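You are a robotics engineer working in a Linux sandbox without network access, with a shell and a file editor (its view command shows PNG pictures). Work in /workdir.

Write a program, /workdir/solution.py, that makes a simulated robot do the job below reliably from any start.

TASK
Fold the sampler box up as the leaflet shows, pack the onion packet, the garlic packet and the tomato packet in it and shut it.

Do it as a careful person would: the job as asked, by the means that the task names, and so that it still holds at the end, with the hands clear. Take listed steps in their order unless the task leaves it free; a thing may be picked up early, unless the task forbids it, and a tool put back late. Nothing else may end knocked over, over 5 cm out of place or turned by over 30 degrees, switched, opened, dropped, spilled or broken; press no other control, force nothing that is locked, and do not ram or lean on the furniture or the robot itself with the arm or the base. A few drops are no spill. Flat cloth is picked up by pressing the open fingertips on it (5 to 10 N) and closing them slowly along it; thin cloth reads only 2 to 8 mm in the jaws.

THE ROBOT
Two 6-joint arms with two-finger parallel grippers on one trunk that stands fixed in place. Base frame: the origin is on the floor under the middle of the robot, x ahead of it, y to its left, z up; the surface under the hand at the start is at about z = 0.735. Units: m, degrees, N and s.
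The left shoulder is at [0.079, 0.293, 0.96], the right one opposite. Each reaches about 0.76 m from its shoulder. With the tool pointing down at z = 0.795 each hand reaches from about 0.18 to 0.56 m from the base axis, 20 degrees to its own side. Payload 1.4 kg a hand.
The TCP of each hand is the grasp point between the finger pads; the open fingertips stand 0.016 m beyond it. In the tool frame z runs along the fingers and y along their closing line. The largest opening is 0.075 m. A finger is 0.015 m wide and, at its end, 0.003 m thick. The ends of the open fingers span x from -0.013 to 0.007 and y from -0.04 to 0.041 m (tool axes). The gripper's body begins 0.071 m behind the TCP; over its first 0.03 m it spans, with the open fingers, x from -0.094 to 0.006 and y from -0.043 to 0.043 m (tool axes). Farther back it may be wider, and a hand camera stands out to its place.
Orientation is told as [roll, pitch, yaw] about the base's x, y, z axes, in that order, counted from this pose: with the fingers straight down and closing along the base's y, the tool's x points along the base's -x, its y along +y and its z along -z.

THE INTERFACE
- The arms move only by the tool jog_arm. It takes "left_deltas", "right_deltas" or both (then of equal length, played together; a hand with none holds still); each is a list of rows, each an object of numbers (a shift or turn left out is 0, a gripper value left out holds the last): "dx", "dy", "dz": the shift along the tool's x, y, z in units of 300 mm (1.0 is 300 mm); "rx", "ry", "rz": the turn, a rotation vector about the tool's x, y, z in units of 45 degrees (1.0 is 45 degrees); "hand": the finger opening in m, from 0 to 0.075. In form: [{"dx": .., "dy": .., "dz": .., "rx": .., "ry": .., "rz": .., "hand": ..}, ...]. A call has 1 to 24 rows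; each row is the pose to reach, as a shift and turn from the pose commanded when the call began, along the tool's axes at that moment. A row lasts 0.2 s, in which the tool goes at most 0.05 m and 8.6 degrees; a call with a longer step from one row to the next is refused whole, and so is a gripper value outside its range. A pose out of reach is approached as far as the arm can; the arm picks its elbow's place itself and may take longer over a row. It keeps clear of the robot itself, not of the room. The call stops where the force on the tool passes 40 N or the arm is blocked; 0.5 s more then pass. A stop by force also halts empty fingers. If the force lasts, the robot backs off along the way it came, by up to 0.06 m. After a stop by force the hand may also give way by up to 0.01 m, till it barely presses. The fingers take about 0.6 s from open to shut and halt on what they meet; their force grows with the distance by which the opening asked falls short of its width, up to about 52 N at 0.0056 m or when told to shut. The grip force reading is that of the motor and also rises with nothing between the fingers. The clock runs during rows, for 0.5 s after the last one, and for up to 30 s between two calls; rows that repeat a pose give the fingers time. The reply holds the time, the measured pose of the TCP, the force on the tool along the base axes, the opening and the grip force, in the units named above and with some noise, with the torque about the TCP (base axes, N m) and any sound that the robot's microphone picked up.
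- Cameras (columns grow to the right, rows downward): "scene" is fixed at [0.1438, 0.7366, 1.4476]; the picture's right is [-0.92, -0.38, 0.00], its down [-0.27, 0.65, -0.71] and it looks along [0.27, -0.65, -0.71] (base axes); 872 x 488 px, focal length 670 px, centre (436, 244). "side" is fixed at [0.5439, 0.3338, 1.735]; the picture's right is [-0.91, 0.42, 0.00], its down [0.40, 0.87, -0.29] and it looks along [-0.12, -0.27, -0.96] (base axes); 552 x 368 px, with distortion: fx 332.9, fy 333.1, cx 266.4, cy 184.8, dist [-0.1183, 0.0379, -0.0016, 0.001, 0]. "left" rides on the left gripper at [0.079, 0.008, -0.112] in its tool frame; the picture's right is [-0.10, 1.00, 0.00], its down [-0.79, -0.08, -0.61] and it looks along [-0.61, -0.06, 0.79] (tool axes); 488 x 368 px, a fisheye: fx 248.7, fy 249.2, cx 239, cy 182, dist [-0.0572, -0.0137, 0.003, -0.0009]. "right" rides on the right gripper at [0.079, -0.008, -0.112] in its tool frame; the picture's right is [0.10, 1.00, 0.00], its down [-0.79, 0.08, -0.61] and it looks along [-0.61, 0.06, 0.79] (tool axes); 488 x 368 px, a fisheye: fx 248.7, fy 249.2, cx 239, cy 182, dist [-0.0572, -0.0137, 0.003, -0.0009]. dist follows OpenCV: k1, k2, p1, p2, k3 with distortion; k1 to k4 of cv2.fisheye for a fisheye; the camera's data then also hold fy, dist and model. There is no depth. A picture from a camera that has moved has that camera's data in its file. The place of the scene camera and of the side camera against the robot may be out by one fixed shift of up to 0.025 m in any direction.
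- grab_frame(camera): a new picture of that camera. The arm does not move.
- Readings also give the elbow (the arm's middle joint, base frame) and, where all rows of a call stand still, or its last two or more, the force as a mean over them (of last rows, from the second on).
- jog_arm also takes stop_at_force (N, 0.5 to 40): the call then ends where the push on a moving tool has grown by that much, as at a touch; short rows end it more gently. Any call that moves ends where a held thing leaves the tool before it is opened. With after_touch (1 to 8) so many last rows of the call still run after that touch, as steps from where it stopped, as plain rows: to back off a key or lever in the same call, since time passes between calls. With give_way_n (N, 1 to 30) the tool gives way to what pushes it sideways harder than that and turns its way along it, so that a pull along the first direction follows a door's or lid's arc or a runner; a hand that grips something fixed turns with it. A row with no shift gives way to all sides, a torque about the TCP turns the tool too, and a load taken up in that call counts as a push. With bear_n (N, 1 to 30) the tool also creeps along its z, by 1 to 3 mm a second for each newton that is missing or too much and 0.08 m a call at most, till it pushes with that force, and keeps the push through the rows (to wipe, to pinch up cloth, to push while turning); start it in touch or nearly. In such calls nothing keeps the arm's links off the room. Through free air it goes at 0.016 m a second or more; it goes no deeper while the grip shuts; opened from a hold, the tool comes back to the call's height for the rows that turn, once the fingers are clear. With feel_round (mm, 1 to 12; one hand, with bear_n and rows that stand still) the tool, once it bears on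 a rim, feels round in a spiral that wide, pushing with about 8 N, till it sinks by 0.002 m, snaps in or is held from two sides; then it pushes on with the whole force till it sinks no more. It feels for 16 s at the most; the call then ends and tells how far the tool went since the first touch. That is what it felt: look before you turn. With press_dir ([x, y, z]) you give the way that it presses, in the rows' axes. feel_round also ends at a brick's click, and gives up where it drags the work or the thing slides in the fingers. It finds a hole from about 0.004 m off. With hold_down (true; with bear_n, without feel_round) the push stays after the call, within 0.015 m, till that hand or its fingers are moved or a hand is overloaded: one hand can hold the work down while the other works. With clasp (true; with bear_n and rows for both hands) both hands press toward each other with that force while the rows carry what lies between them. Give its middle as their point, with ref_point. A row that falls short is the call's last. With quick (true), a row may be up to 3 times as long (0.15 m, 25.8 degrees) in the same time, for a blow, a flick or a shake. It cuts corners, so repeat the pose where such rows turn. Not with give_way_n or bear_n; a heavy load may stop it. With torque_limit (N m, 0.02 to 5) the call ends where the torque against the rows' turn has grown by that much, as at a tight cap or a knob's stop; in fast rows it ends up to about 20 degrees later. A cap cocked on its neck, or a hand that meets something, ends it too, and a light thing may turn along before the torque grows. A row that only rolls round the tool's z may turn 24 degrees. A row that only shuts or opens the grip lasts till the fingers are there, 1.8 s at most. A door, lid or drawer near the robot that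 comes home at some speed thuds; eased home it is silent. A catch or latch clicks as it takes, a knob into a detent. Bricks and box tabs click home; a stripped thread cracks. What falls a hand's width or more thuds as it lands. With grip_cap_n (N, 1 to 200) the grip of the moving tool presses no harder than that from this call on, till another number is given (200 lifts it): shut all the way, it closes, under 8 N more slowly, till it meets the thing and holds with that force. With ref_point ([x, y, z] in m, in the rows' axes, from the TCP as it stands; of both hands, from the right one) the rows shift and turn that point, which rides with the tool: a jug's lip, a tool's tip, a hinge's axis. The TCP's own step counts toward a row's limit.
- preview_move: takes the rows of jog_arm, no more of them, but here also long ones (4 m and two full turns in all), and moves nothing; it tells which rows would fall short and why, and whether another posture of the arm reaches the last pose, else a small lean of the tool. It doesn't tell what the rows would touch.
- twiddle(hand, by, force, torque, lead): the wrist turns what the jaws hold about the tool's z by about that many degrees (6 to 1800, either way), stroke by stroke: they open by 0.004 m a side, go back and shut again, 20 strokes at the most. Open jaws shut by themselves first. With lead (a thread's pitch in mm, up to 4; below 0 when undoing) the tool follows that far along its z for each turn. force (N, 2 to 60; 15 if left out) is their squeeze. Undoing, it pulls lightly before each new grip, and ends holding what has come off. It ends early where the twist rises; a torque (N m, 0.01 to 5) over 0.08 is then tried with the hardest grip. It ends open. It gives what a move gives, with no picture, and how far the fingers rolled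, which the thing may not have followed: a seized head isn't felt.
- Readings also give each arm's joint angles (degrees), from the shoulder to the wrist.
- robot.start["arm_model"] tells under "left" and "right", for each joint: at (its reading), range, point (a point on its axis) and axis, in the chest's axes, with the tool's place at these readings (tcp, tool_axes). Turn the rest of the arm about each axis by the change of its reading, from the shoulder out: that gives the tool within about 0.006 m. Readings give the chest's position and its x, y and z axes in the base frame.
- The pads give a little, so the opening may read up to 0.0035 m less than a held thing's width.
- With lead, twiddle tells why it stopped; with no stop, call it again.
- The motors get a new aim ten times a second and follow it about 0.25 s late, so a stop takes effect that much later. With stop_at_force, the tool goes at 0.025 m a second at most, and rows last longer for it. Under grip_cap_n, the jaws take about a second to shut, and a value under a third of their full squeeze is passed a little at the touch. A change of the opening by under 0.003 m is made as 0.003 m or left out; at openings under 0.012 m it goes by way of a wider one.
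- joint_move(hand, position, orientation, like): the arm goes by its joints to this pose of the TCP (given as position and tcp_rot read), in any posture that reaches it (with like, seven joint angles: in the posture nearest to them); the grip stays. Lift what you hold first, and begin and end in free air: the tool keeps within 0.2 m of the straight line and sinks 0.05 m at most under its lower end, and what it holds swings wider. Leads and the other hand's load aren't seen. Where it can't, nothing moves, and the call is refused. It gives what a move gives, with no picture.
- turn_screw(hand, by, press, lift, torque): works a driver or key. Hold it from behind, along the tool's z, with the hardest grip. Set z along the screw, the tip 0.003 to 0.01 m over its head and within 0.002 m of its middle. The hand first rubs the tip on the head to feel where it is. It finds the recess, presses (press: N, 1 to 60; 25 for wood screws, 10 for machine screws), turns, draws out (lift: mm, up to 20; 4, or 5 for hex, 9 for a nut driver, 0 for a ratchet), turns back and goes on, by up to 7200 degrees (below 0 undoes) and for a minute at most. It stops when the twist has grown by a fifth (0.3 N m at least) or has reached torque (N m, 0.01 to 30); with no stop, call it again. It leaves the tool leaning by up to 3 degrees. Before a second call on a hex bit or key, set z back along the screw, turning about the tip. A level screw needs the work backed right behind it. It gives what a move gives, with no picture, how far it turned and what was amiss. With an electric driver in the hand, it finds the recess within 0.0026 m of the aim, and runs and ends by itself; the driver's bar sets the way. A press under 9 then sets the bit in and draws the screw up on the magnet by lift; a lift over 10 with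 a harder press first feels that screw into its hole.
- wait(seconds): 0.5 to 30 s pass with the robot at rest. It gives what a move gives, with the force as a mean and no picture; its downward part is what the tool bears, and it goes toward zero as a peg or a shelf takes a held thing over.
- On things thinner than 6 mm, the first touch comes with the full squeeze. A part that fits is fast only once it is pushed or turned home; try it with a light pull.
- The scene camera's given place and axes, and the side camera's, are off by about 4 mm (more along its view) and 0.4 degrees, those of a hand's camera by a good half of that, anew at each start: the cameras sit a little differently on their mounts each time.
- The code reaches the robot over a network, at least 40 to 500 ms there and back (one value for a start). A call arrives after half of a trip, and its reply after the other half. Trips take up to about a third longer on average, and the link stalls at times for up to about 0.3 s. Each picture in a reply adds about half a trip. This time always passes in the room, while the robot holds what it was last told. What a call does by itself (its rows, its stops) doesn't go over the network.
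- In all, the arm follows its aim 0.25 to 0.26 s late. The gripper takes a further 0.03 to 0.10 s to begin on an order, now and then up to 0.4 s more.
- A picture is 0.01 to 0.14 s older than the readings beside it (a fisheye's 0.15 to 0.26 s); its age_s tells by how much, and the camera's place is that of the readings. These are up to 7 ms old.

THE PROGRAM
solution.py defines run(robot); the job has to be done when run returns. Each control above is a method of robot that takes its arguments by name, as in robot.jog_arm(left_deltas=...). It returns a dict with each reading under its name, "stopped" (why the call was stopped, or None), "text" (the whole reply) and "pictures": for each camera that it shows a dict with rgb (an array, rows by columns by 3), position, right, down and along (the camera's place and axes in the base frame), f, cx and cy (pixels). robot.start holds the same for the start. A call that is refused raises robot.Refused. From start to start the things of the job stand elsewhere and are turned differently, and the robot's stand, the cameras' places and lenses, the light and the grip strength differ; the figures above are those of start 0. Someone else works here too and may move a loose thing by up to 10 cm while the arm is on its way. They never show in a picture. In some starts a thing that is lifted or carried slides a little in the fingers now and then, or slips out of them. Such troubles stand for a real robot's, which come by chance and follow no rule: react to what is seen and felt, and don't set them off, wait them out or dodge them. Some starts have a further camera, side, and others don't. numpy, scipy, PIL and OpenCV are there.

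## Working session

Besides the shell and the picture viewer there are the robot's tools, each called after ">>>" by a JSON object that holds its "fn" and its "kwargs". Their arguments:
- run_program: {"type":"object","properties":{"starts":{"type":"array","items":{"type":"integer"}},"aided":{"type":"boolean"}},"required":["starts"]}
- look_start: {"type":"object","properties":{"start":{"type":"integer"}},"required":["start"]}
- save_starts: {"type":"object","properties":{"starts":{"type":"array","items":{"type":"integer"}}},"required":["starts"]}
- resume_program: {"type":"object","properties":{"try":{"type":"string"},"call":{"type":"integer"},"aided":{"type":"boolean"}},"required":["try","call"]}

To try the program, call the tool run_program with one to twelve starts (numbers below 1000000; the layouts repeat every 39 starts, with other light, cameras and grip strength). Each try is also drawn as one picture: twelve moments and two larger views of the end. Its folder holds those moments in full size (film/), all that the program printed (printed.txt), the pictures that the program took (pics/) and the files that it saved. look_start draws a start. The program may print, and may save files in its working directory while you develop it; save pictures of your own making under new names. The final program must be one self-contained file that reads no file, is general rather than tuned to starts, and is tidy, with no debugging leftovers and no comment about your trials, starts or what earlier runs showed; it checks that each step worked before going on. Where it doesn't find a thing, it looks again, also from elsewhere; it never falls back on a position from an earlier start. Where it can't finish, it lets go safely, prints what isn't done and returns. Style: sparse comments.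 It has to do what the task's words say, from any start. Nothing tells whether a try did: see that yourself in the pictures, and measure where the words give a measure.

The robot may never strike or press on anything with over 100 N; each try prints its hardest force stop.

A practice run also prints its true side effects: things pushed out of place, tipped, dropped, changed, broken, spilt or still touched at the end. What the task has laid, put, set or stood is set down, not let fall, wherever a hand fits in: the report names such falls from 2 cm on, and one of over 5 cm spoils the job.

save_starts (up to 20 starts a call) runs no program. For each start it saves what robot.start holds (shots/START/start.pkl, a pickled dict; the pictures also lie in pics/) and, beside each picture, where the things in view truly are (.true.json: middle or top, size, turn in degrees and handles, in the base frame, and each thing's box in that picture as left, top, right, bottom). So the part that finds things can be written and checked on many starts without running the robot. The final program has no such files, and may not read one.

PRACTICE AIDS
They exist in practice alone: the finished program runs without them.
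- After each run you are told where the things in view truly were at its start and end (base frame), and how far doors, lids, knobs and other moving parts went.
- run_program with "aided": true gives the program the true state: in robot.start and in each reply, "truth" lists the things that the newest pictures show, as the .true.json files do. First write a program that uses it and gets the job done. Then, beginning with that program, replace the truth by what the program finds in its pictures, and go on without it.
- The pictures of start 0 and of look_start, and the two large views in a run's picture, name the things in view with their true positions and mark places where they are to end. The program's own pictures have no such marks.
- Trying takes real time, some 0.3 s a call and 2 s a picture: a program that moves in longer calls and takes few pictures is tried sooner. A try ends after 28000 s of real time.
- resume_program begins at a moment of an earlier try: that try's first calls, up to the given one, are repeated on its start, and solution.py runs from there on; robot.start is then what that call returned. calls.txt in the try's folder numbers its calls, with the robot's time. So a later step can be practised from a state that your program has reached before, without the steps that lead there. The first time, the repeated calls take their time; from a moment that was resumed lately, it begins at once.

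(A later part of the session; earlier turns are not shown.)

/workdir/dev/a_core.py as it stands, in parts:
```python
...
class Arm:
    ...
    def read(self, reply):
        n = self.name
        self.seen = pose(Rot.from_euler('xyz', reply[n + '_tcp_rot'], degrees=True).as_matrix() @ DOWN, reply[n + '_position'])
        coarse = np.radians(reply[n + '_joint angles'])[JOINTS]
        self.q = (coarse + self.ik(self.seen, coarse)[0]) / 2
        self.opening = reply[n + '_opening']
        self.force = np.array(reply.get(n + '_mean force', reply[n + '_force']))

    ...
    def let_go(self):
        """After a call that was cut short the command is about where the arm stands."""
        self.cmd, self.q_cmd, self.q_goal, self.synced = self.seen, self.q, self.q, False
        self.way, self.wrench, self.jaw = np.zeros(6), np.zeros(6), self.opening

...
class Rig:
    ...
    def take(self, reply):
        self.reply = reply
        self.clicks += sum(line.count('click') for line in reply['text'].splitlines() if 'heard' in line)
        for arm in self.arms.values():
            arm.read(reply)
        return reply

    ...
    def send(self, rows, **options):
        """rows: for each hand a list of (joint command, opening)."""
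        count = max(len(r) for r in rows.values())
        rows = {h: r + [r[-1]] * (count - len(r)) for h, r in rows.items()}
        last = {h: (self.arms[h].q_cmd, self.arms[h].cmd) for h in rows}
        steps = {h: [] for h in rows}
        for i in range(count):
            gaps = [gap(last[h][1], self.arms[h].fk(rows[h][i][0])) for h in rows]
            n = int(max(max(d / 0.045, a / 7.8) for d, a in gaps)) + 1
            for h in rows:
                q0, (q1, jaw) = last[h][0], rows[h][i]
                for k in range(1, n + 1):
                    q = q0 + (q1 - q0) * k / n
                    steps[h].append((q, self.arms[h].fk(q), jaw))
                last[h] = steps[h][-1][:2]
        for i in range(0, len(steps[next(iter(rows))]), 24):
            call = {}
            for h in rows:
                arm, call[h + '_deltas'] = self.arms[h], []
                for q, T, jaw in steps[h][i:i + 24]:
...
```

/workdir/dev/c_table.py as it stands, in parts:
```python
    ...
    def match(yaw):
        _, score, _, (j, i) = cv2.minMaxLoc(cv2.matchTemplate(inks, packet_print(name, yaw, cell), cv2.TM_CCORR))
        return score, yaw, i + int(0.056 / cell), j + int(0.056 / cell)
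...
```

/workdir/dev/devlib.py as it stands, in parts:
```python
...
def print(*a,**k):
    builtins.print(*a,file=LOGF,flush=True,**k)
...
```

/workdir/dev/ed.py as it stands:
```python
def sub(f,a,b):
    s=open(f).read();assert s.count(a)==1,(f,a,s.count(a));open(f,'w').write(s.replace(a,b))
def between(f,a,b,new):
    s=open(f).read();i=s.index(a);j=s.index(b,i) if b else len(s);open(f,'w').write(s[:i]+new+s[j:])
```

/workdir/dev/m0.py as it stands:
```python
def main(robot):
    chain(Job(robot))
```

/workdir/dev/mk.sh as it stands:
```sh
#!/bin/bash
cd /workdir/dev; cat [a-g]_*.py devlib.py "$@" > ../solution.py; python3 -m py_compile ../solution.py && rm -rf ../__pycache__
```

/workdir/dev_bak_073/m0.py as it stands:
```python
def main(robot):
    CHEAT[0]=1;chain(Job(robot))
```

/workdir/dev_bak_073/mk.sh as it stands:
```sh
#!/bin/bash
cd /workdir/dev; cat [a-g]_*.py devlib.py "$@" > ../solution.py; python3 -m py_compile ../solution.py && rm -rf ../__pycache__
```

```bash
cd /workdir/dev; grep -n -B3 -A3 "blocked" ../runs/074_start4/log.txt | cut -c1-200; python3 - <<'E'
import pickle,numpy as np
np.set_printoptions(precision=0,suppress=True,linewidth=200)
s,LOG,C=pickle.load(open('../runs/074_start4/log.pkl','rb'))[:3]
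k=[i for i,e in enumerate(LOG) if e['r'].get('stopped') and 'blocked' in e['r']['stopped']][0]
print(LOG[k]['r']['text'][:900])
for e in LOG[k-3:k+12]:
    print(e['r']['t'],*[(a['tool']-a['goal'])[:3,3]*1e3 for a in e['arms'].values()],e['r']['text'][:60].replace('\n',' '))
E
```

```text
81-> left lid wing left z 2,0,-100 x 0,100,0 hold None err 4,0,0 t 1106.9 cpu 0.2
82-  = LW94/95 | off:  | 401,75,-4 err 2,0,0 tilt 0 cpu 1.2
83-> right lid wing left z -4,21,-98 x 1,98,21 hold None err 5,0,0 t 1139.5 cpu 0.2
84:! stopped in row 15 (left hand): the arm was blocked (hand on something outside) LS89 RS89 LB94 RB92 LF90? RF90? F89? T89 I90 LW95 RW67 P59 t 1148.5
85-  = RW37/36 | off:  | 392,71,-1 err 4,-1,-1 tilt 0 cpu 1.2
86-> right lid wing left z -3,21,-98 x 1,98,21 hold None err 5,1,-1 t 1172.5 cpu 0.2
87-  = RW96/95 | off:  | 392,70,-2 err 2,0,0 tilt 0 cpu 1.2
t: 1148.5
left_position: [0.4892, 0.2558, 0.7616]
left_tcp_rot: [41.1, 8.5, -88.0]
left_force: [2.0, 0.0, -0.6]
left_wrist_torque: [-0.04, 0.15, -0.01]
left_opening: 0.0415
left_grip_force: 0.9
left_joint angles: [18.9, 39.0, 0.0, 129.1, -25.7, 109.8, -79.1]
left_elbow: [0.2358, 0.2399, 1.1649]
right_position: [0.3116, -0.3271, 0.9703]
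right_tcp_rot: [-2.3, -1.8, -4.3]
right_force: [0.4, -0.5, -0.3]
right_wrist_torque: [0.02, 0.0, -0.02]
right_opening: 0.075
right_grip_force: 0.2
right_joint angles: [-4.6, 3.8, 0.0, 102.6, 71.8, 92.3, -0.3]
right_elbow: [0.097, -0.303, 1.2229]
left joints allow a turn about the tool's z of: [30.0, -200.0]
chest position: [-0.0, 0.0001, 0.9598]
chest axes: [[1.0, 0.0, 0.0], [0.0, 1.0, 0.0], [0.0, 0.0, 1.0]]
stops so far: 1
stopped in row 15 (left hand): the arm was blocked (hand on something outside); the commanded pose is now the measured one
1139.5 [2. 1. 2.] [ 9. -1. -5.] t: 1139.5 left_position: [0.5139, 0.2546, 0.8133] left_tcp_r
1141.7 [1. 1. 3.] [ 9. -1. -5.] t: 1141.7 left_position: [0.5157, 0.2551, 0.7692] left_tcp_r
1144.4 [-4.  1. -3.] [ 9. -2. -5.] t: 1144.4 left_position: [0.5105, 0.2552, 0.7492] left_tcp_r
1148.5 [ 2. -1. -3.] [ 9. -2. -5.] t: 1148.5 left_position: [0.4892, 0.2558, 0.7616] left_tcp_r
1150.6 [11. -1. 12.] [ 9. -2. -5.] t: 1150.6 left_position: [0.5001, 0.2547, 0.7739] left_tcp_r
1152.4 [-4.  1. -5.] [ 9. -2. -5.] t: 1152.4 left_position: [0.4806, 0.2518, 0.806] left_tcp_ro
1154.0 [-3.  0. -4.] [ 9. -2. -5.] t: 1154.0 left_position: [0.4629, 0.2491, 0.8392] left_tcp_r
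1155.7 [-3.  2. -4.] [ 9. -2. -5.] t: 1155.7 left_position: [0.4452, 0.2472, 0.8733] left_tcp_r
1160.8 [1. 0. 2.] [ 9. -2. -5.] t: 1160.8 left_position: [0.2957, 0.328, 0.9787] left_tcp_ro
1161.7 [-1.  0.  3.] [ 9. -2. -5.] t: 1161.7 left_position: [0.2943, 0.3282, 0.9798] left_tcp_r
1166.3 [-0.  1.  1.] [ 14.   1. -16.] t: 1166.3 left_position: [0.5024, 0.2505, 0.9066] left_tcp_r
1172.5 [ 2. -0.  1.] [14. -2. -8.] t: 1172.5 left_position: [0.4905, 0.2537, 0.8126] left_tcp_r
1174.7 [2. 0. 0.] [13. -1. -8.] t: 1174.7 left_position: [0.491, 0.2559, 0.7672] left_tcp_ro
1177.4 [-1. -1. -4.] [13. -2. -8.] t: 1177.4 left_position: [0.488, 0.2552, 0.749] left_tcp_rot
1181.1 [-8. -1. -7.] [13. -2. -8.] t: 1181.1 left_position: [0.4549, 0.2562, 0.7571] left_tcp_r
```

```bash
cd /workdir/dev; python3 - <<'E'
from ed import *
sub('a_core.py',"""                for h in rows:
                    self.arms[h].let_go()
""","""                for arm in self.arms.values():
                    arm.let_go()
""")
sub('a_core.py','"""After a call that was cut short the command is about where the arm stands."""','"""After a call that was cut short, the command of either arm is about where it stands."""')
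E
python3 - <<'E'
import pickle,numpy as np
np.set_printoptions(precision=0,suppress=True,linewidth=200)
for r in (2,4,14,26,28):
  s,LOG,C=pickle.load(open('/workdir/runs/074_start%d/log.pkl'%r,'rb'))[:3];last=0;out=[]
  for e in LOG:
    if e['r'].get('stopped') or 'out of reach' in e['r']['text']: out.append('STOP%d'%e['r']['t'])
    if e['r']['t']>last+130 and all(a['tool'][2,3]>.87 for a in e['arms'].values()):
        last=e['r']['t'];out.append('%d:'%last+'|'.join(','.join('%d'%v for v in (a['tool']-a['goal'])[:3,3]*1e3) for a in e['arms'].values()))
  print(r,*out)
E
grep -n -A3 -B2 "no clear way" ../runs/074_start26/log.txt | cut -c1-150
```

```text
2 134:3,3,-11|24,-27,9 287:0,0,-3|2,0,0 STOP339 447:-1,0,-1|6,0,-7 593:1,1,1|5,-3,-4 745:0,0,-1|6,0,-4 STOP796 906:0,0,-2|4,1,-2 1047:-1,0,0|5,1,-5 1202:1,-1,0|3,3,-2 1352:0,0,0|3,2,-4 1498:23,36,16|1,2,-8 1650:0,0,0|3,2,-4 1826:0,0,-2|6,8,0
4 STOP96 150:0,0,-1|4,2,-3 STOP192 307:-1,1,-2|6,0,-13 466:0,0,0|5,0,-12 STOP511 600:0,0,0|9,-1,-17 748:0,0,0|10,-1,-13 896:0,0,0|11,0,-13 1043:0,0,0|10,0,-8 STOP1148 1197:0,0,-3|11,0,-18 1343:1,0,0|13,-2,-17 1513:1,-1,-1|13,-1,-20
14 133:0,2,0|-1,0,0 281:0,0,0|-1,0,-1 430:-1,-4,0|-1,1,0 STOP493 567:-1,1,-2|-2,2,0 STOP637 703:-20,142,88|-2,-18,113 840:0,0,0|0,0,4 STOP944 988:0,1,-2|4,0,-2 1142:0,0,-1|6,1,-1
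26 STOP110 166:0,0,-1|3,3,-4 STOP238 336:-1,2,4|11,4,-2 504:0,-2,1|2,0,0 STOP583 STOP621 634:0,0,4|3,1,-3 771:0,0,0|9,-3,-4 937:8,7,6|16,0,-21 STOP1062 1072:0,2,1|-3,3,-1 1221:0,0,-5|1,0,0 STOP1242 1379:0,0,1|-2,0,-9 1545:0,-1,1|-1,0,-4 1677:0,0,0|0,0,-3
28 147:0,0,1|-2,2,1 308:0,0,-3|-1,0,-1 439:-1,-1,1|-2,-2,-4 STOP557 569:-1,-1,-7|2,1,1 736:15,30,7|39,1,-4 874:0,0,1|-2,1,-16 1027:0,-1,0|-1,1,-15 1173:0,0,-2|0,0,-8 1313:2,0,0|-3,-1,-16
11-  = LS82/81 | off:  | 326,68,-137 err 9,2,0 tilt 0 cpu 1.2
12-> right side left z -4,0,-100 x 0,-100,0 hold None err 10,-2,0 t 174.7 cpu 0.3
13:! no clear way for the arms LS80 RS16 t 190.6
14-  = RS16/16 | off:  | 326,68,-137 err 9,0,1 tilt 0 cpu 3.1
15-> right side left z -4,0,-100 x 0,-100,0 hold None err 11,-3,0 t 215.3 cpu 0.2
16-! left hand : row 23 (row 23: the arm would meet the robot's body; short by 0.004 m and 1.0 degrees) LS80 RS36 t 238.4
```

```bash
cd /workdir/dev; ./mk.sh m0.py; cat > sm.py <<'E'
import sys,re,glob
for d in sorted(glob.glob('/workdir/runs/%s_start*'%sys.argv[1]),key=lambda d:int(d.split('start')[1])):
    if len(sys.argv)>2 and d.split('start')[1] not in sys.argv[2:]: continue
    L=open(d+'/log.txt').read().splitlines();o=[];n=0
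    for l in L:
        if l.startswith('>'): n+=1
        elif l.startswith('mark'): o.append('[%s:%d@%.0f]'%(l.split()[1],n,float(l.split()[3])));n=0
        elif l.startswith('!') and 'left the tool' not in l and not l.startswith('! None'): o.append(re.sub(r' (LS|RS)\d.* t ',' t',l).replace('stopped in row','row').replace('the ','')[:95])
        elif l.startswith('  share') and float(l.split()[1])<.6: o.append('sh'+l.split()[1])
        elif l.startswith('  ='):
            for k,a,b in re.findall(r'([A-Z]+)(-?\d+)/(-?\d+)',l.split('| off')[0]):
                if abs(int(a)-int(b))>9 and not (k=='T' and int(b)>74) and not(k=='P' and int(b)>80): o.append('%s%s/%s'%(k,a,b))
        elif l.startswith('  seen') and 'true' in l and len(l.split('true ')[1].split(',')[0])<4 and abs(int(l.split('true ')[1].split(',')[1]))<50 and abs(int(l.split('true ')[1].split(',')[0]))<90: o.append('in '+l.split('true ')[1])
        elif l.startswith('end'): o.append('END '+' '.join(w for w in l.split() if re.match(r'(F|B|L|P|I)\d',w)))
        elif 'Error' in l or 'Trouble:' in l: o.append(l[-110:])
    print(d.split('start')[1],'L%d'%(int(d.split('start')[1])%39),*o)
E
python3 sm.py 074 2 4
```

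```text
2 L2 [0:0@69] [1:9@399] [2:5@639] [3:10@1055] [4:3@1169] [5:8@1451] [6:2@1546] in -53,13,2 180 0 in 51,14,2 0 0 in 2,15,2 0 0 [7:3@1710] [8:2@1827] END F89 I90 B88 L94 P85?
4 L4 [0:0@56] [1:6@239] [2:6@467] [3:10@827] [4:3@931] ! row 15 (left hand): arm was blocked (hand on something outside) t1148.5 [5:9@1197] [6:3@1306] in -43,11,2 -1 0 in 54,10,2 -3 0 ! right hand missed tomato packet t1406.2 in 4,16,2 -3 0 [7:3@1462] [8:2@1565] END F89 I91 B88 L95 P84?
```

>>> {"fn": "run_program", "kwargs": {"starts": [39,28,3,37,19,22,27,9,7,21,23,18], "aided": true}}

```text
start 39: the program ran to its end; ended at 1785 s after 1109 calls; force stops 1, the hardest at 40 N; side effects: none; picture: runs/075_start39/film.png
truly, at the start (base frame, m): sampler box middle [0.281, 0.179, 0.736], turned -93.0 degrees; onion packet middle [0.278, -0.117, 0.751], turned 18.0 degrees; sampler box inside top [0.283, 0.179, 0.738], turned -93.0 degrees; garlic packet middle [0.36, -0.085, 0.751], turned 21.0 degrees; tomato packet middle [0.442, -0.053, 0.751], turned 24.0 degrees; packet tray middle [0.36, -0.085, 0.74], turned -69.0 degrees; sampler box back wall middle [0.374, 0.174, 0.736], turned to -0.0 degrees (shut 90.0, open 0.0); sampler box left side middle [0.288, 0.299, 0.736], turned to 0.0 degrees (shut 90.0, open 0.0); sampler box left back ear middle [0.38, 0.293, 0.736], turned to 0.0 degrees (shut 90.0, open 0.0); sampler box front wall middle [0.188, 0.184, 0.736], turned to -0.0 degrees (shut 90.0, open 0.0); sampler box lid middle [0.461, 0.169, 0.736], turned to -0.0 degrees (shut 90.0, open 0.0); sampler box left lid wing middle [0.47, 0.278, 0.736], turned to 0.0 degrees (shut 90.0, open 0.0); sampler box left front ear middle [0.193,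 0.304, 0.736], turned to -0.0 degrees (shut 90.0, open 0.0); sampler box wall top middle [0.161, 0.186, 0.736], turned to -0.0 degrees (shut 90.0, open 0.0); sampler box right back ear middle [0.366, 0.054, 0.736], turned to 0.0 degrees (shut 90.0, open 0.0); sampler box right side middle [0.274, 0.059, 0.736], turned to 0.0 degrees (shut 90.0, open 0.0)
truly, at the end (base frame, m): sampler box middle [0.4, 0.077, 0.736], turned 20.0 degrees; onion packet middle [0.337, 0.062, 0.748], turned 21.0 degrees; sampler box inside top [0.399, 0.079, 0.738], turned 20.0 degrees; garlic packet middle [0.45, 0.105, 0.748], turned 24.0 degrees; tomato packet middle [0.393, 0.08, 0.748], turned 20.0 degrees; sampler box left lid wing middle [0.29, 0.109, 0.836], turned to 90.1 degrees (shut 90.0, open 0.0); sampler box lid middle [0.37, 0.158, 0.836], turned to 49.1 degrees (shut 90.0, open 0.0); sampler box lid flap middle [0.38, 0.13, 0.906], turned to 57.5 degrees (shut 90.0, open 0.0); sampler box left back ear middle [0.311, 0.115, 0.76], turned to 89.0 degrees (shut 90.0, open 0.0); sampler box left side middle [0.309, 0.044, 0.76], turned to 89.2 degrees (shut 90.0, open 0.0); sampler box back wall middle [0.371, 0.156, 0.755], turned to 51.8 degrees (shut 90.0, open 0.0); sampler box right lid wing middle [0.462, 0.173, 0.836], turned to 92.7 degrees (shut 90.0, open 0.0); packet tray middle [0.361, -0.085, 0.74], turned -69.0 degrees; sampler box right back ear middle [0.443, 0.164, 0.76], turned to 88.8 degrees (shut 90.0, open 0.0); sampler box wall top middle [0.422, 0.015, 0.784], turned to 89.5 degrees (shut 90.0, open 0.0); sampler box inner wall middle [0.421, 0.019, 0.76], turned to 89.7 degrees (shut 90.0, open 0.0)
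truly, parts that move: sampler box back wall turns from 90 (shut) to 0 (open) degrees: -0 at the start, -2.2 to 90.6 on the way, 51.8 at the end; sampler box left side turns from 90 (shut) to 0 (open) degrees: 0 at the start, 0 to 136.6 on the way, 89.2 at the end; sampler box left back ear turns from 90 (shut) to 0 (open) degrees: 0 at the start, -3 to 167.4 on the way, 89 at the end; sampler box front wall turns from 90 (shut) to 0 (open) degrees: -0 at the start, -0.2 to 91.9 on the way, 89.4 at the end; sampler box lid turns from 90 (shut) to 0 (open) degrees: -0 at the start, -0.8 to 87 on the way, 49.1 at the end; sampler box left lid wing turns from 90 (shut) to 0 (open) degrees: 0 at the start, 0 to 160.1 on the way, 90.1 at the end; sampler box left front ear turns from 90 (shut) to 0 (open) degrees: -0 at the start, -2.9 to 121.1 on the way, 89.6 at the end; sampler box wall top turns from 90 (shut) to 0 (open) degrees: -0 at the start, -0.5 to 115.7 on the way, 89.5 at the end

start 28: the program ran to its end; ended at 1547 s after 952 calls; force stops 0; side effects: sb tomato was dropped, not set down; tomato packet was let fall 19 cm into its place; picture: runs/075_start28/film.png
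truly, at the start (base frame, m): sampler box middle [0.464, 0.077, 0.736], turned -81.0 degrees; onion packet middle [0.678, -0.231, 0.751], turned -116.0 degrees; sampler box inside top [0.465, 0.078, 0.738], turned -81.0 degrees; garlic packet middle [0.644, -0.312, 0.751], turned -113.0 degrees; tomato packet middle [0.61, -0.393, 0.751], turned -110.0 degrees; sampler box inner wall middle [0.319, 0.054, 0.736], turned to -0.0 degrees (shut 90.0, open 0.0); sampler box wall top middle [0.345, 0.058, 0.736], turned to -0.0 degrees (shut 90.0, open 0.0); sampler box front wall middle [0.372, 0.062, 0.736], turned to -0.0 degrees (shut 90.0, open 0.0); sampler box right front ear middle [0.389, -0.056, 0.736], turned to -0.0 degrees (shut 90.0, open 0.0); sampler box left front ear middle [0.35, 0.18, 0.736], turned to -0.0 degrees (shut 90.0, open 0.0); sampler box right side middle [0.483, -0.041, 0.736], turned to 0.0 degrees (shut 90.0, open 0.0); sampler box left side middle [0.444, 0.196, 0.736], turned to 0.0 degrees (shut 90.0, open 0.0); sampler box back wall middle [0.555, 0.093, 0.736], turned to -0.0 degrees (shut 90.0, open 0.0); sampler box right back ear middle [0.574, -0.026, 0.736], turned to 0.0 degrees (shut 90.0, open 0.0); sampler box left back ear middle [0.535, 0.211, 0.736], turned to 0.0 degrees (shut 90.0, open 0.0); sampler box lid middle [0.641, 0.107, 0.736], turned to -0.0 degrees (shut 90.0, open 0.0)
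truly, at the end (base frame, m): sampler box middle [0.422, 0.038, 0.736], turned -110.0 degrees; onion packet middle [0.455, 0.095, 0.748], turned -110.0 degrees; sampler box inside top [0.424, 0.037, 0.738], turned -110.0 degrees; garlic packet middle [0.416, -0.024, 0.748], turned -109.0 degrees; tomato packet middle [0.478, -0.157, 0.745], turned 110.0 degrees; sampler box left side middle [0.456, 0.129, 0.76], turned to 89.1 degrees (shut 90.0, open 0.0); sampler box left front ear middle [0.384, 0.124, 0.76], turned to 89.6 degrees (shut 90.0, open 0.0); sampler box left back ear middle [0.509, 0.081, 0.76], turned to 88.9 degrees (shut 90.0, open 0.0); sampler box wall top middle [0.361, 0.061, 0.784], turned to 88.7 degrees (shut 90.0, open 0.0); sampler box front wall middle [0.357, 0.062, 0.76], turned to 89.4 degrees (shut 90.0, open 0.0); sampler box inner wall middle [0.364, 0.06, 0.761], turned to 90.5 degrees (shut 90.0, open 0.0); sampler box left lid wing middle [0.596, 0.07, 0.817], turned to 95.6 degrees (shut 90.0, open 0.0); sampler box back wall middle [0.505, 0.007, 0.75], turned to 35.5 degrees (shut 90.0, open 0.0); sampler box lid middle [0.572, -0.018, 0.801], turned to -0.3 degrees (shut 90.0, open 0.0); sampler box right side middle [0.389, -0.052, 0.76], turned to 90.0 degrees (shut 90.0, open 0.0); sampler box right lid wing middle [0.533, -0.101, 0.817], turned to 91.4 degrees (shut 90.0, open 0.0)
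truly, parts that move: sampler box inner wall turns from 90 (shut) to 0 (open) degrees: -0 at the start, -1.8 to 109.3 on the way, 90.5 at the end; sampler box wall top turns from 90 (shut) to 0 (open) degrees: -0 at the start, -0.2 to 137.5 on the way, 88.7 at the end; sampler box front wall turns from 90 (shut) to 0 (open) degrees: -0 at the start, -4.2 to 93.6 on the way, 89.4 at the end; sampler box right front ear turns from 90 (shut) to 0 (open) degrees: -0 at the start, -5.4 to 124.4 on the way, 89.6 at the end; sampler box left front ear turns from 90 (shut) to 0 (open) degrees: -0 at the start, -5.2 to 124.9 on the way, 89.6 at the end; sampler box right side turns from 90 (shut) to 0 (open) degrees: 0 at the start, 0 to 138.3 on the way, 90 at the end; sampler box left side turns from 90 (shut) to 0 (open) degrees: 0 at the start, 0 to 138.2 on the way, 89.1 at the end; sampler box back wall turns from 90 (shut) to 0 (open) degrees: -0 at the start, -2.1 to 87 on the way, 35.5 at the end

start 3: the program ran to its end; ended at 135 s after 74 calls; force stops 0; side effects: none; picture: runs/075_start3/film.png
truly, at the start (base frame, m): sampler box middle [0.476, -0.072, 0.736], turned -36.0 degrees; onion packet middle [0.53, -0.349, 0.751], turned 15.0 degrees; sampler box inside top [0.477, -0.07, 0.738], turned -36.0 degrees; garlic packet middle [0.613, -0.322, 0.751], turned 18.0 degrees; tomato packet middle [0.697, -0.295, 0.751], turned 21.0 degrees; sampler box inner wall middle [0.39, -0.19, 0.736], turned to 0.0 degrees (shut 90.0, open 0.0); sampler box left side middle [0.378, -0.001, 0.736], turned to 0.0 degrees (shut 90.0, open 0.0); sampler box left front ear middle [0.323, -0.078, 0.736], turned to -0.0 degrees (shut 90.0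, open 0.0); sampler box wall top middle [0.405, -0.168, 0.736], turned to -0.0 degrees (shut 90.0, open 0.0); sampler box left back ear middle [0.433, 0.073, 0.736], turned to 0.0 degrees (shut 90.0, open 0.0); sampler box front wall middle [0.421, -0.147, 0.736], turned to -0.0 degrees (shut 90.0, open 0.0); sampler box right front ear middle [0.517, -0.219, 0.736], turned to -0.0 degrees (shut 90.0, open 0.0); packet tray middle [0.613, -0.322, 0.74], turned -72.0 degrees; sampler box left lid wing middle [0.495, 0.141, 0.736], turned to 0.0 degrees (shut 90.0, open 0.0); sampler box back wall middle [0.53, 0.003, 0.736], turned to -0.0 degrees (shut 90.0, open 0.0); sampler box right side middle [0.573, -0.142, 0.736], turned to 0.0 degrees (shut 90.0, open 0.0)
truly, at the end (base frame, m): sampler box middle [0.476, -0.072, 0.736], turned -36.0 degrees; onion packet middle [0.53, -0.349, 0.751], turned 15.0 degrees; sampler box inside top [0.477, -0.07, 0.738], turned -36.0 degrees; garlic packet middle [0.613, -0.322, 0.751], turned 18.0 degrees; tomato packet middle [0.697, -0.295, 0.751], turned 21.0 degrees; sampler box inner wall middle [0.39, -0.19, 0.736], turned to 0.0 degrees (shut 90.0, open 0.0); sampler box wall top middle [0.405, -0.168, 0.736], turned to -0.0 degrees (shut 90.0, open 0.0); sampler box front wall middle [0.421, -0.147, 0.736], turned to -0.0 degrees (shut 90.0, open 0.0); sampler box right front ear middle [0.517, -0.219, 0.736], turned to -0.0 degrees (shut 90.0, open 0.0); sampler box left front ear middle [0.323, -0.078, 0.736], turned to -0.0 degrees (shut 90.0, open 0.0); sampler box left lid wing middle [0.495, 0.141, 0.736], turned to 0.0 degrees (shut 90.0, open 0.0); sampler box left back ear middle [0.433, 0.073, 0.736],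 turned to 0.0 degrees (shut 90.0, open 0.0); packet tray middle [0.613, -0.322, 0.74], turned -72.0 degrees; sampler box right side middle [0.573, -0.142, 0.736], turned to 0.0 degrees (shut 90.0, open 0.0); sampler box left side middle [0.378, -0.001, 0.736], turned to 0.0 degrees (shut 90.0, open 0.0); sampler box lid middle [0.582, 0.074, 0.736], turned to -0.0 degrees (shut 90.0, open 0.0)
truly, parts that move: sampler box inner wall turns from 90 (shut) to 0 (open) degrees: 0 at the start, 0 to 0 on the way, 0 at the end; sampler box left side turns from 90 (shut) to 0 (open) degrees: 0 at the start, 0 to 0 on the way, 0 at the end; sampler box left front ear turns from 90 (shut) to 0 (open) degrees: -0 at the start, -0 to -0 on the way, -0 at the end; sampler box wall top turns from 90 (shut) to 0 (open) degrees: -0 at the start, -0 to -0 on the way, -0 at the end; sampler box left back ear turns from 90 (shut) to 0 (open) degrees: 0 at the start, 0 to 0 on the way, 0 at the end; sampler box front wall turns from 90 (shut) to 0 (open) degrees: -0 at the start, -0 to -0 on the way, -0 at the end; sampler box right front ear turns from 90 (shut) to 0 (open) degrees: -0 at the start, -0 to -0 on the way, -0 at the end; sampler box left lid wing turns from 90 (shut) to 0 (open) degrees: 0 at the start, 0 to 0 on the way, 0 at the end

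start 37: the program ran to its end; ended at 1829 s after 1240 calls; force stops 1, the hardest at 40 N; side effects: none; picture: runs/075_start37/film.png
truly, at the start (base frame, m): sampler box middle [0.445, 0.328, 0.736], turned 16.0 degrees; onion packet middle [0.542, -0.14, 0.751], turned 64.0 degrees; sampler box inside top [0.444, 0.329, 0.738], turned 16.0 degrees; garlic packet middle [0.577, -0.06, 0.751], turned 67.0 degrees; tomato packet middle [0.611, 0.021, 0.751], turned 70.0 degrees; sampler box left front ear middle [0.356, 0.203, 0.736], turned to -0.0 degrees (shut 90.0, open 0.0); sampler box left side middle [0.329, 0.294, 0.736], turned to 0.0 degrees (shut 90.0, open 0.0); sampler box wall top middle [0.478, 0.213, 0.736], turned to -0.0 degrees (shut 90.0, open 0.0); sampler box inner wall middle [0.486, 0.188, 0.736], turned to -0.0 degrees (shut 90.0, open 0.0); sampler box front wall middle [0.471, 0.239, 0.736], turned to -0.0 degrees (shut 90.0, open 0.0); sampler box left back ear middle [0.303, 0.382, 0.736], turned to 0.0 degrees (shut 90.0, open 0.0); sampler box back wall middle [0.418, 0.417, 0.736], turned to -0.0 degrees (shut 90.0, open 0.0); sampler box right front ear middle [0.587, 0.271, 0.736], turned to -0.0 degrees (shut 90.0, open 0.0); sampler box left lid wing middle [0.288, 0.473, 0.736], turned to 0.0 degrees (shut 90.0, open 0.0); sampler box right side middle [0.56, 0.362, 0.736], turned to 0.0 degrees (shut 90.0, open 0.0); packet tray middle [0.577, -0.06, 0.74], turned -23.0 degrees
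truly, at the end (base frame, m): sampler box middle [0.44, 0.168, 0.736], turned -35.0 degrees; onion packet middle [0.415, 0.206, 0.748], turned 158.0 degrees; sampler box inside top [0.441, 0.17, 0.738], turned -35.0 degrees; garlic packet middle [0.598, -0.036, 0.751], turned 65.0 degrees; tomato packet middle [0.612, 0.022, 0.751], turned 70.0 degrees; packet tray middle [0.577, -0.059, 0.74], turned -23.0 degrees; sampler box left lid wing middle [0.449, 0.34, 0.823], turned to 89.7 degrees (shut 90.0, open 0.0); sampler box right side middle [0.518, 0.112, 0.76], turned to 89.6 degrees (shut 90.0, open 0.0); sampler box left side middle [0.361, 0.225, 0.76], turned to 89.2 degrees (shut 90.0, open 0.0); sampler box wall top middle [0.401, 0.115, 0.784], turned to 90.4 degrees (shut 90.0, open 0.0); sampler box left back ear middle [0.421, 0.263, 0.76], turned to 89.3 degrees (shut 90.0, open 0.0); sampler box front wall middle [0.399, 0.112, 0.76], turned to 89.4 degrees (shut 90.0, open 0.0); sampler box inner wall middle [0.404, 0.118, 0.76], turned to 88.7 degrees (shut 90.0, open 0.0); sampler box lid flap middle [0.554, 0.328, 0.869], turned to 63.9 degrees (shut 90.0, open 0.0); sampler box lid middle [0.529, 0.294, 0.808], turned to 5.1 degrees (shut 90.0, open 0.0); sampler box right back ear middle [0.535, 0.18, 0.76], turned to 91.8 degrees (shut 90.0, open 0.0)
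truly, parts that move: sampler box left front ear turns from 90 (shut) to 0 (open) degrees: -0 at the start, -20.2 to 124.5 on the way, 89.6 at the end; sampler box left side turns from 90 (shut) to 0 (open) degrees: 0 at the start, 0 to 145.5 on the way, 89.2 at the end; sampler box wall top turns from 90 (shut) to 0 (open) degrees: -0 at the start, -0.4 to 121.5 on the way, 90.4 at the end; sampler box inner wall turns from 90 (shut) to 0 (open) degrees: -0 at the start, -7.2 to 109.5 on the way, 88.7 at the end; sampler box front wall turns from 90 (shut) to 0 (open) degrees: -0 at the start, -0.2 to 91.9 on the way, 89.4 at the end; sampler box left back ear turns from 90 (shut) to 0 (open) degrees: 0 at the start, -20.5 to 153.7 on the way, 89.3 at the end; sampler box back wall turns from 90 (shut) to 0 (open) degrees: -0 at the start, -0.7 to 90.6 on the way, 36.9 at the end; sampler box right front ear turns from 90 (shut) to 0 (open) degrees: -0 at the start, -1.1 to 123.9 on the way, 89.6 at the end

start 19: the program ran to its end; ended at 1903 s after 1183 calls; force stops 1, the hardest at 40 N; side effects: none; picture: runs/075_start19/film.png
truly, at the start (base frame, m): sampler box middle [0.451, 0.1, 0.736], turned -7.0 degrees; onion packet middle [0.594, -0.154, 0.751], turned -99.0 degrees; sampler box inside top [0.451, 0.102, 0.738], turned -7.0 degrees; garlic packet middle [0.585, -0.242, 0.751], turned -96.0 degrees; tomato packet middle [0.577, -0.329, 0.751], turned -93.0 degrees; sampler box left front ear middle [0.321, 0.019, 0.736], turned to -0.0 degrees (shut 90.0, open 0.0); sampler box left side middle [0.331, 0.114, 0.736], turned to 0.0 degrees (shut 90.0, open 0.0); sampler box left back ear middle [0.342, 0.205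, 0.736], turned to 0.0 degrees (shut 90.0, open 0.0); sampler box front wall middle [0.44, 0.008, 0.736], turned to -0.0 degrees (shut 90.0, open 0.0); sampler box wall top middle [0.437, -0.019, 0.736], turned to -0.0 degrees (shut 90.0, open 0.0); sampler box inner wall middle [0.434, -0.045, 0.736], turned to 0.0 degrees (shut 90.0, open 0.0); sampler box back wall middle [0.461, 0.192, 0.736], turned to -0.0 degrees (shut 90.0, open 0.0); sampler box left lid wing middle [0.363, 0.294, 0.736], turned to 0.0 degrees (shut 90.0, open 0.0); sampler box lid middle [0.471, 0.279, 0.736], turned to -0.0 degrees (shut 90.0, open 0.0); sampler box right front ear middle [0.559, -0.008, 0.736], turned to -0.0 degrees (shut 90.0, open 0.0); sampler box right side middle [0.57, 0.086, 0.736], turned to 0.0 degrees (shut 90.0, open 0.0)
truly, at the end (base frame, m): sampler box inside top [0.405, 0.026, 0.738], turned 0.0 degrees; sampler box back wall middle [0.405, 0.094, 0.76], turned to 87.6 degrees (shut 90.0, open 0.0); sampler box left lid wing middle [0.315, 0.03, 0.763], turned to 97.3 degrees (shut 90.0, open 0.0); sampler box lid middle [0.405, 0.031, 0.78], turned to 95.4 degrees (shut 90.0, open 0.0); sampler box left side middle [0.308, 0.025, 0.76], turned to 89.8 degrees (shut 90.0, open 0.0); sampler box wall top middle [0.404, -0.042, 0.784], turned to 88.8 degrees (shut 90.0, open 0.0); sampler box front wall middle [0.404, -0.045, 0.76], turned to 89.4 degrees (shut 90.0, open 0.0); sampler box inner wall middle [0.404, -0.038, 0.761], turned to 90.3 degrees (shut 90.0, open 0.0); packet tray middle [0.586, -0.242, 0.74], turned 174.0 degrees; sampler box right side middle [0.501, 0.024, 0.76], turned to 89.7 degrees (shut 90.0, open 0.0)
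truly, parts that move: sampler box left front ear turns from 90 (shut) to 0 (open) degrees: -0 at the start, -20.8 to 123.9 on the way, 89.6 at the end; sampler box left side turns from 90 (shut) to 0 (open) degrees: 0 at the start, 0 to 145.7 on the way, 89.8 at the end; sampler box left back ear turns from 90 (shut) to 0 (open) degrees: 0 at the start, -21.1 to 166.8 on the way, 90 at the end; sampler box front wall turns from 90 (shut) to 0 (open) degrees: -0 at the start, -0.9 to 92.7 on the way, 89.4 at the end; sampler box wall top turns from 90 (shut) to 0 (open) degrees: -0 at the start, -0.6 to 122.5 on the way, 88.8 at the end; sampler box inner wall turns from 90 (shut) to 0 (open) degrees: 0 at the start, -7.5 to 109.2 on the way, 90.3 at the end; sampler box back wall turns from 90 (shut) to 0 (open) degrees: -0 at the start, -0.5 to 90.6 on the way, 87.6 at the end; sampler box left lid wing turns from 90 (shut) to 0 (open) degrees: 0 at the start, 0 to 171.7 on the way, 97.3 at the end

start 22: the program ran to its end; ended at 1319 s after 876 calls; force stops 0; side effects: none; picture: runs/075_start22/film.png
truly, at the start (base frame, m): sampler box middle [0.524, 0.219, 0.736], turned -37.0 degrees; onion packet middle [0.43, -0.214, 0.751], turned 82.0 degrees; sampler box inside top [0.525, 0.221, 0.738], turned -37.0 degrees; garlic packet middle [0.438, -0.126, 0.751], turned 85.0 degrees; tomato packet middle [0.446, -0.039, 0.751], turned 88.0 degrees; sampler box left front ear middle [0.371, 0.215, 0.736], turned to -0.0 degrees (shut 90.0, open 0.0); sampler box left side middle [0.428, 0.291, 0.736], turned to 0.0 degrees (shut 90.0, open 0.0); sampler box wall top middle [0.453, 0.123, 0.736], turned to -0.0 degrees (shut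 90.0, open 0.0); sampler box front wall middle [0.469, 0.145, 0.736], turned to -0.0 degrees (shut 90.0, open 0.0); sampler box inner wall middle [0.437, 0.102, 0.736], turned to 0.0 degrees (shut 90.0, open 0.0); sampler box left back ear middle [0.483, 0.365, 0.736], turned to 0.0 degrees (shut 90.0, open 0.0); sampler box back wall middle [0.58, 0.294, 0.736], turned to -0.0 degrees (shut 90.0, open 0.0); sampler box right front ear middle [0.564, 0.072, 0.736], turned to -0.0 degrees (shut 90.0, open 0.0); sampler box right side middle [0.621, 0.148, 0.736], turned to 0.0 degrees (shut 90.0, open 0.0); sampler box left lid wing middle [0.545, 0.432, 0.736], turned to 0.0 degrees (shut 90.0, open 0.0); sampler box lid middle [0.632, 0.364, 0.736], turned to -0.0 degrees (shut 90.0, open 0.0)
truly, at the end (base frame, m): sampler box middle [0.512, 0.173, 0.736], turned -129.0 degrees; onion packet middle [0.43, -0.214, 0.751], turned 82.0 degrees; sampler box inside top [0.513, 0.172, 0.738], turned -129.0 degrees; garlic packet middle [0.438, -0.126, 0.751], turned 85.0 degrees; tomato packet middle [0.446, -0.039, 0.751], turned 88.0 degrees; sampler box inner wall middle [0.451, 0.222, 0.789], turned to 71.7 degrees (shut 90.0, open 0.0); sampler box wall top middle [0.434, 0.235, 0.777], turned to 33.4 degrees (shut 90.0, open 0.0); sampler box right front ear middle [0.411, 0.161, 0.764], turned to 79.9 degrees (shut 90.0, open 0.0); sampler box front wall middle [0.446, 0.225, 0.755], turned to 51.1 degrees (shut 90.0, open 0.0); sampler box left front ear middle [0.501, 0.272, 0.764], turned to 81.3 degrees (shut 90.0, open 0.0); sampler box right side middle [0.449, 0.094, 0.76], turned to 80.7 degrees (shut 90.0, open 0.0); sampler box left side middle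 [0.574, 0.25, 0.76], turned to 82.5 degrees (shut 90.0, open 0.0); sampler box right back ear middle [0.524, 0.065, 0.764], turned to 64.4 degrees (shut 90.0, open 0.0); sampler box left back ear middle [0.618, 0.184, 0.763], turned to 67.8 degrees (shut 90.0, open 0.0); sampler box back wall middle [0.584, 0.115, 0.737], turned to 0.1 degrees (shut 90.0, open 0.0); packet tray middle [0.438, -0.126, 0.74], turned -5.0 degrees
truly, parts that move: sampler box left front ear turns from 90 (shut) to 0 (open) degrees: -0 at the start, -20 to 124 on the way, 81.3 at the end; sampler box left side turns from 90 (shut) to 0 (open) degrees: 0 at the start, 0 to 145.4 on the way, 82.5 at the end; sampler box wall top turns from 90 (shut) to 0 (open) degrees: -0 at the start, -0.3 to 60.3 on the way, 33.4 at the end; sampler box front wall turns from 90 (shut) to 0 (open) degrees: -0 at the start, -0.9 to 91.3 on the way, 51.1 at the end; sampler box inner wall turns from 90 (shut) to 0 (open) degrees: 0 at the start, -11.4 to 123.9 on the way, 71.7 at the end; sampler box left back ear turns from 90 (shut) to 0 (open) degrees: 0 at the start, -20.3 to 124.6 on the way, 67.8 at the end; sampler box back wall turns from 90 (shut) to 0 (open) degrees: -0 at the start, -1.1 to 0.8 on the way, 0.1 at the end; sampler box right front ear turns from 90 (shut) to 0 (open) degrees: -0 at the start, -3.9 to 124.3 on the way, 79.9 at the end

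start 27: the program ran to its end; ended at 1136 s after 722 calls; force stops 0; side effects: none; picture: runs/075_start27/film.png
truly, at the start (base frame, m): sampler box middle [0.403, 0.273, 0.736], turned -97.0 degrees; onion packet middle [0.522, -0.003, 0.751], turned -138.0 degrees; sampler box inside top [0.404, 0.273, 0.738], turned -97.0 degrees; garlic packet middle [0.46, -0.065, 0.751], turned -135.0 degrees; tomato packet middle [0.398, -0.128, 0.751], turned -132.0 degrees; sampler box right front ear middle [0.295, 0.165, 0.736], turned to -0.0 degrees (shut 90.0, open 0.0); sampler box right side middle [0.389, 0.154, 0.736], turned to 0.0 degrees (shut 90.0, open 0.0); sampler box front wall middle [0.31, 0.284, 0.736], turned to -0.0 degrees (shut 90.0, open 0.0); sampler box wall top middle [0.284, 0.287, 0.736], turned to -0.0 degrees (shut 90.0, open 0.0); sampler box inner wall middle [0.258, 0.29, 0.736], turned to -0.0 degrees (shut 90.0, open 0.0); sampler box right back ear middle [0.48, 0.143, 0.736], turned to 0.0 degrees (shut 90.0, open 0.0); sampler box back wall middle [0.495, 0.262, 0.736], turned to -0.0 degrees (shut 90.0, open 0.0); sampler box left front ear middle [0.322, 0.403, 0.736], turned to -0.0 degrees (shut 90.0, open 0.0); sampler box left side middle [0.416, 0.392, 0.736], turned to 0.0 degrees (shut 90.0, open 0.0); sampler box right lid wing middle [0.572, 0.143, 0.736], turned to 0.0 degrees (shut 90.0, open 0.0); packet tray middle [0.46, -0.065, 0.74], turned 135.0 degrees
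truly, at the end (base frame, m): sampler box middle [0.383, 0.167, 0.736], turned -36.0 degrees; onion packet middle [0.522, -0.003, 0.751], turned -138.0 degrees; sampler box inside top [0.384, 0.168, 0.738], turned -36.0 degrees; garlic packet middle [0.46, -0.065, 0.751], turned -135.0 degrees; tomato packet middle [0.398, -0.128, 0.751], turned -132.0 degrees; sampler box inner wall middle [0.319, 0.077, 0.798], turned to -0.3 degrees (shut 90.0, open 0.0); sampler box wall top middle [0.323, 0.082, 0.773], turned to 31.8 degrees (shut 90.0, open 0.0); sampler box left front ear middle [0.274, 0.15, 0.768], turned to 68.2 degrees (shut 90.0, open 0.0); sampler box front wall middle [0.333, 0.097, 0.753], turned to 44.1 degrees (shut 90.0, open 0.0); sampler box left side middle [0.298, 0.228, 0.759], turned to 70.2 degrees (shut 90.0, open 0.0); sampler box right front ear middle [0.402, 0.06, 0.767], turned to 69.2 degrees (shut 90.0, open 0.0); sampler box left back ear middle [0.361, 0.276, 0.767], turned to 67.1 degrees (shut 90.0, open 0.0); sampler box right side middle [0.468, 0.106, 0.759], turned to 71.7 degrees (shut 90.0, open 0.0); sampler box right back ear middle [0.493, 0.182, 0.766], turned to 67.4 degrees (shut 90.0, open 0.0); sampler box back wall middle [0.437, 0.242, 0.737], turned to 0.0 degrees (shut 90.0, open 0.0); sampler box lid middle [0.488, 0.313, 0.737], turned to -0.0 degrees (shut 90.0, open 0.0)
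truly, parts that move: sampler box right front ear turns from 90 (shut) to 0 (open) degrees: -0 at the start, -5.3 to 123.9 on the way, 69.2 at the end; sampler box right side turns from 90 (shut) to 0 (open) degrees: 0 at the start, 0 to 138.4 on the way, 71.7 at the end; sampler box front wall turns from 90 (shut) to 0 (open) degrees: -0 at the start, -0.2 to 87.9 on the way, 44.1 at the end; sampler box wall top turns from 90 (shut) to 0 (open) degrees: -0 at the start, -0.5 to 101.9 on the way, 31.8 at the end; sampler box inner wall turns from 90 (shut) to 0 (open) degrees: -0 at the start, -10.7 to 25.5 on the way, -0.3 at the end; sampler box right back ear turns from 90 (shut) to 0 (open) degrees: 0 at the start, -5.5 to 124.2 on the way, 67.4 at the end; sampler box back wall turns from 90 (shut) to 0 (open) degrees: -0 at the start, -2.4 to 0.2 on the way, 0 at the end; sampler box left front ear turns from 90 (shut) to 0 (open) degrees: -0 at the start, -2.8 to 125.4 on the way, 68.2 at the end

start 9: the program ran to its end; ended at 1089 s after 570 calls; force stops 0; side effects: none; picture: runs/075_start9/film.png
truly, at the start (base frame, m): sampler box middle [0.366, 0.162, 0.736], turned -31.0 degrees; onion packet middle [0.348, -0.134, 0.751], turned 17.0 degrees; sampler box inside top [0.367, 0.164, 0.738], turned -31.0 degrees; garlic packet middle [0.431, -0.104, 0.751], turned 20.0 degrees; tomato packet middle [0.514, -0.074, 0.751], turned 23.0 degrees; sampler box front wall middle [0.319, 0.082, 0.736], turned to -0.0 degrees (shut 90.0, open 0.0); sampler box wall top middle [0.305, 0.059, 0.736], turned to -0.0 degrees (shut 90.0, open 0.0); sampler box left side middle [0.262, 0.223, 0.736], turned to 0.0 degrees (shut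 90.0, open 0.0); sampler box left front ear middle [0.214, 0.142, 0.736], turned to -0.0 degrees (shut 90.0, open 0.0); sampler box inner wall middle [0.292, 0.037, 0.736], turned to 0.0 degrees (shut 90.0, open 0.0); packet tray middle [0.431, -0.104, 0.74], turned -70.0 degrees; sampler box back wall middle [0.413, 0.242, 0.736], turned to -0.0 degrees (shut 90.0, open 0.0); sampler box left back ear middle [0.309, 0.303, 0.736], turned to 0.0 degrees (shut 90.0, open 0.0); sampler box right side middle [0.469, 0.101, 0.736], turned to 0.0 degrees (shut 90.0, open 0.0); sampler box right front ear middle [0.421, 0.02, 0.736], turned to -0.0 degrees (shut 90.0, open 0.0); sampler box right back ear middle [0.516, 0.181, 0.736], turned to 0.0 degrees (shut 90.0, open 0.0)
truly, at the end (base frame, m): sampler box middle [0.382, 0.328, 0.737], turned 2.0 degrees; onion packet middle [0.348, -0.134, 0.751], turned 17.0 degrees; sampler box inside top [0.382, 0.33, 0.738], turned 2.0 degrees; garlic packet middle [0.431, -0.104, 0.751], turned 20.0 degrees; tomato packet middle [0.514, -0.074, 0.751], turned 23.0 degrees; sampler box inner wall middle [0.388, 0.189, 0.755], turned to 7.4 degrees (shut 90.0, open 0.0); sampler box left front ear middle [0.311, 0.249, 0.765], turned to 68.9 degrees (shut 90.0, open 0.0); sampler box wall top middle [0.387, 0.209, 0.738], turned to 31.8 degrees (shut 90.0, open 0.0); sampler box front wall middle [0.386, 0.236, 0.737], turned to -0.1 degrees (shut 90.0, open 0.0); sampler box right front ear middle [0.459, 0.252, 0.763], turned to 61.7 degrees (shut 90.0, open 0.0); sampler box left side middle [0.281, 0.324, 0.76], turned to 78.5 degrees (shut 90.0, open 0.0); sampler box right side middle [0.481, 0.333, 0.76], turned to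 82.5 degrees (shut 90.0, open 0.0); sampler box left back ear middle [0.302, 0.401, 0.764], turned to 68.4 degrees (shut 90.0, open 0.0); packet tray middle [0.431, -0.104, 0.74], turned -70.0 degrees; sampler box right back ear middle [0.454, 0.407, 0.763], turned to 69.1 degrees (shut 90.0, open 0.0); sampler box back wall middle [0.378, 0.421, 0.737], turned to -0.1 degrees (shut 90.0, open 0.0)
truly, parts that move: sampler box front wall turns from 90 (shut) to 0 (open) degrees: -0 at the start, -4.9 to 0.7 on the way, -0.1 at the end; sampler box wall top turns from 90 (shut) to 0 (open) degrees: -0 at the start, -0.4 to 59.6 on the way, 31.8 at the end; sampler box left side turns from 90 (shut) to 0 (open) degrees: 0 at the start, 0 to 136.5 on the way, 78.5 at the end; sampler box left front ear turns from 90 (shut) to 0 (open) degrees: -0 at the start, -2.6 to 124.5 on the way, 68.9 at the end; sampler box inner wall turns from 90 (shut) to 0 (open) degrees: 0 at the start, -1.3 to 14.8 on the way, 7.4 at the end; sampler box back wall turns from 90 (shut) to 0 (open) degrees: -0 at the start, -0.8 to 1.3 on the way, -0.1 at the end; sampler box left back ear turns from 90 (shut) to 0 (open) degrees: 0 at the start, -2.7 to 123.7 on the way, 68.4 at the end; sampler box right side turns from 90 (shut) to 0 (open) degrees: 0 at the start, 0 to 144.4 on the way, 82.5 at the end

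start 7: the program ran to its end; ended at 1152 s after 716 calls; force stops 2, the hardest at 43 N; side effects: none; picture: runs/075_start7/film.png
truly, at the start (base frame, m): sampler box middle [0.417, 0.075, 0.736], turned -94.0 degrees; onion packet middle [0.438, -0.274, 0.751], turned 18.0 degrees; sampler box inside top [0.419, 0.075, 0.738], turned -94.0 degrees; garlic packet middle [0.52, -0.243, 0.751], turned 21.0 degrees; tomato packet middle [0.602, -0.212, 0.751], turned 24.0 degrees; sampler box front wall middle [0.325, 0.082, 0.736], turned to -0.0 degrees (shut 90.0, open 0.0); sampler box wall top middle [0.298, 0.084, 0.736], turned to -0.0 degrees (shut 90.0, open 0.0); sampler box inner wall middle [0.271, 0.086, 0.736], turned to 0.0 degrees (shut 90.0, open 0.0); sampler box right front ear middle [0.314, -0.038, 0.736], turned to -0.0 degrees (shut 90.0, open 0.0); sampler box right side middle [0.408, -0.045, 0.736], turned to 0.0 degrees (shut 90.0, open 0.0); sampler box left front ear middle [0.331, 0.202, 0.736], turned to -0.0 degrees (shut 90.0, open 0.0); sampler box left side middle [0.426, 0.195, 0.736], turned to 0.0 degrees (shut 90.0, open 0.0); packet tray middle [0.52, -0.243, 0.74], turned -69.0 degrees; sampler box back wall middle [0.51, 0.068, 0.736], turned to -0.0 degrees (shut 90.0, open 0.0); sampler box right back ear middle [0.5, -0.051, 0.736], turned to 0.0 degrees (shut 90.0, open 0.0); sampler box left back ear middle [0.518, 0.188, 0.736], turned to 0.0 degrees (shut 90.0, open 0.0)
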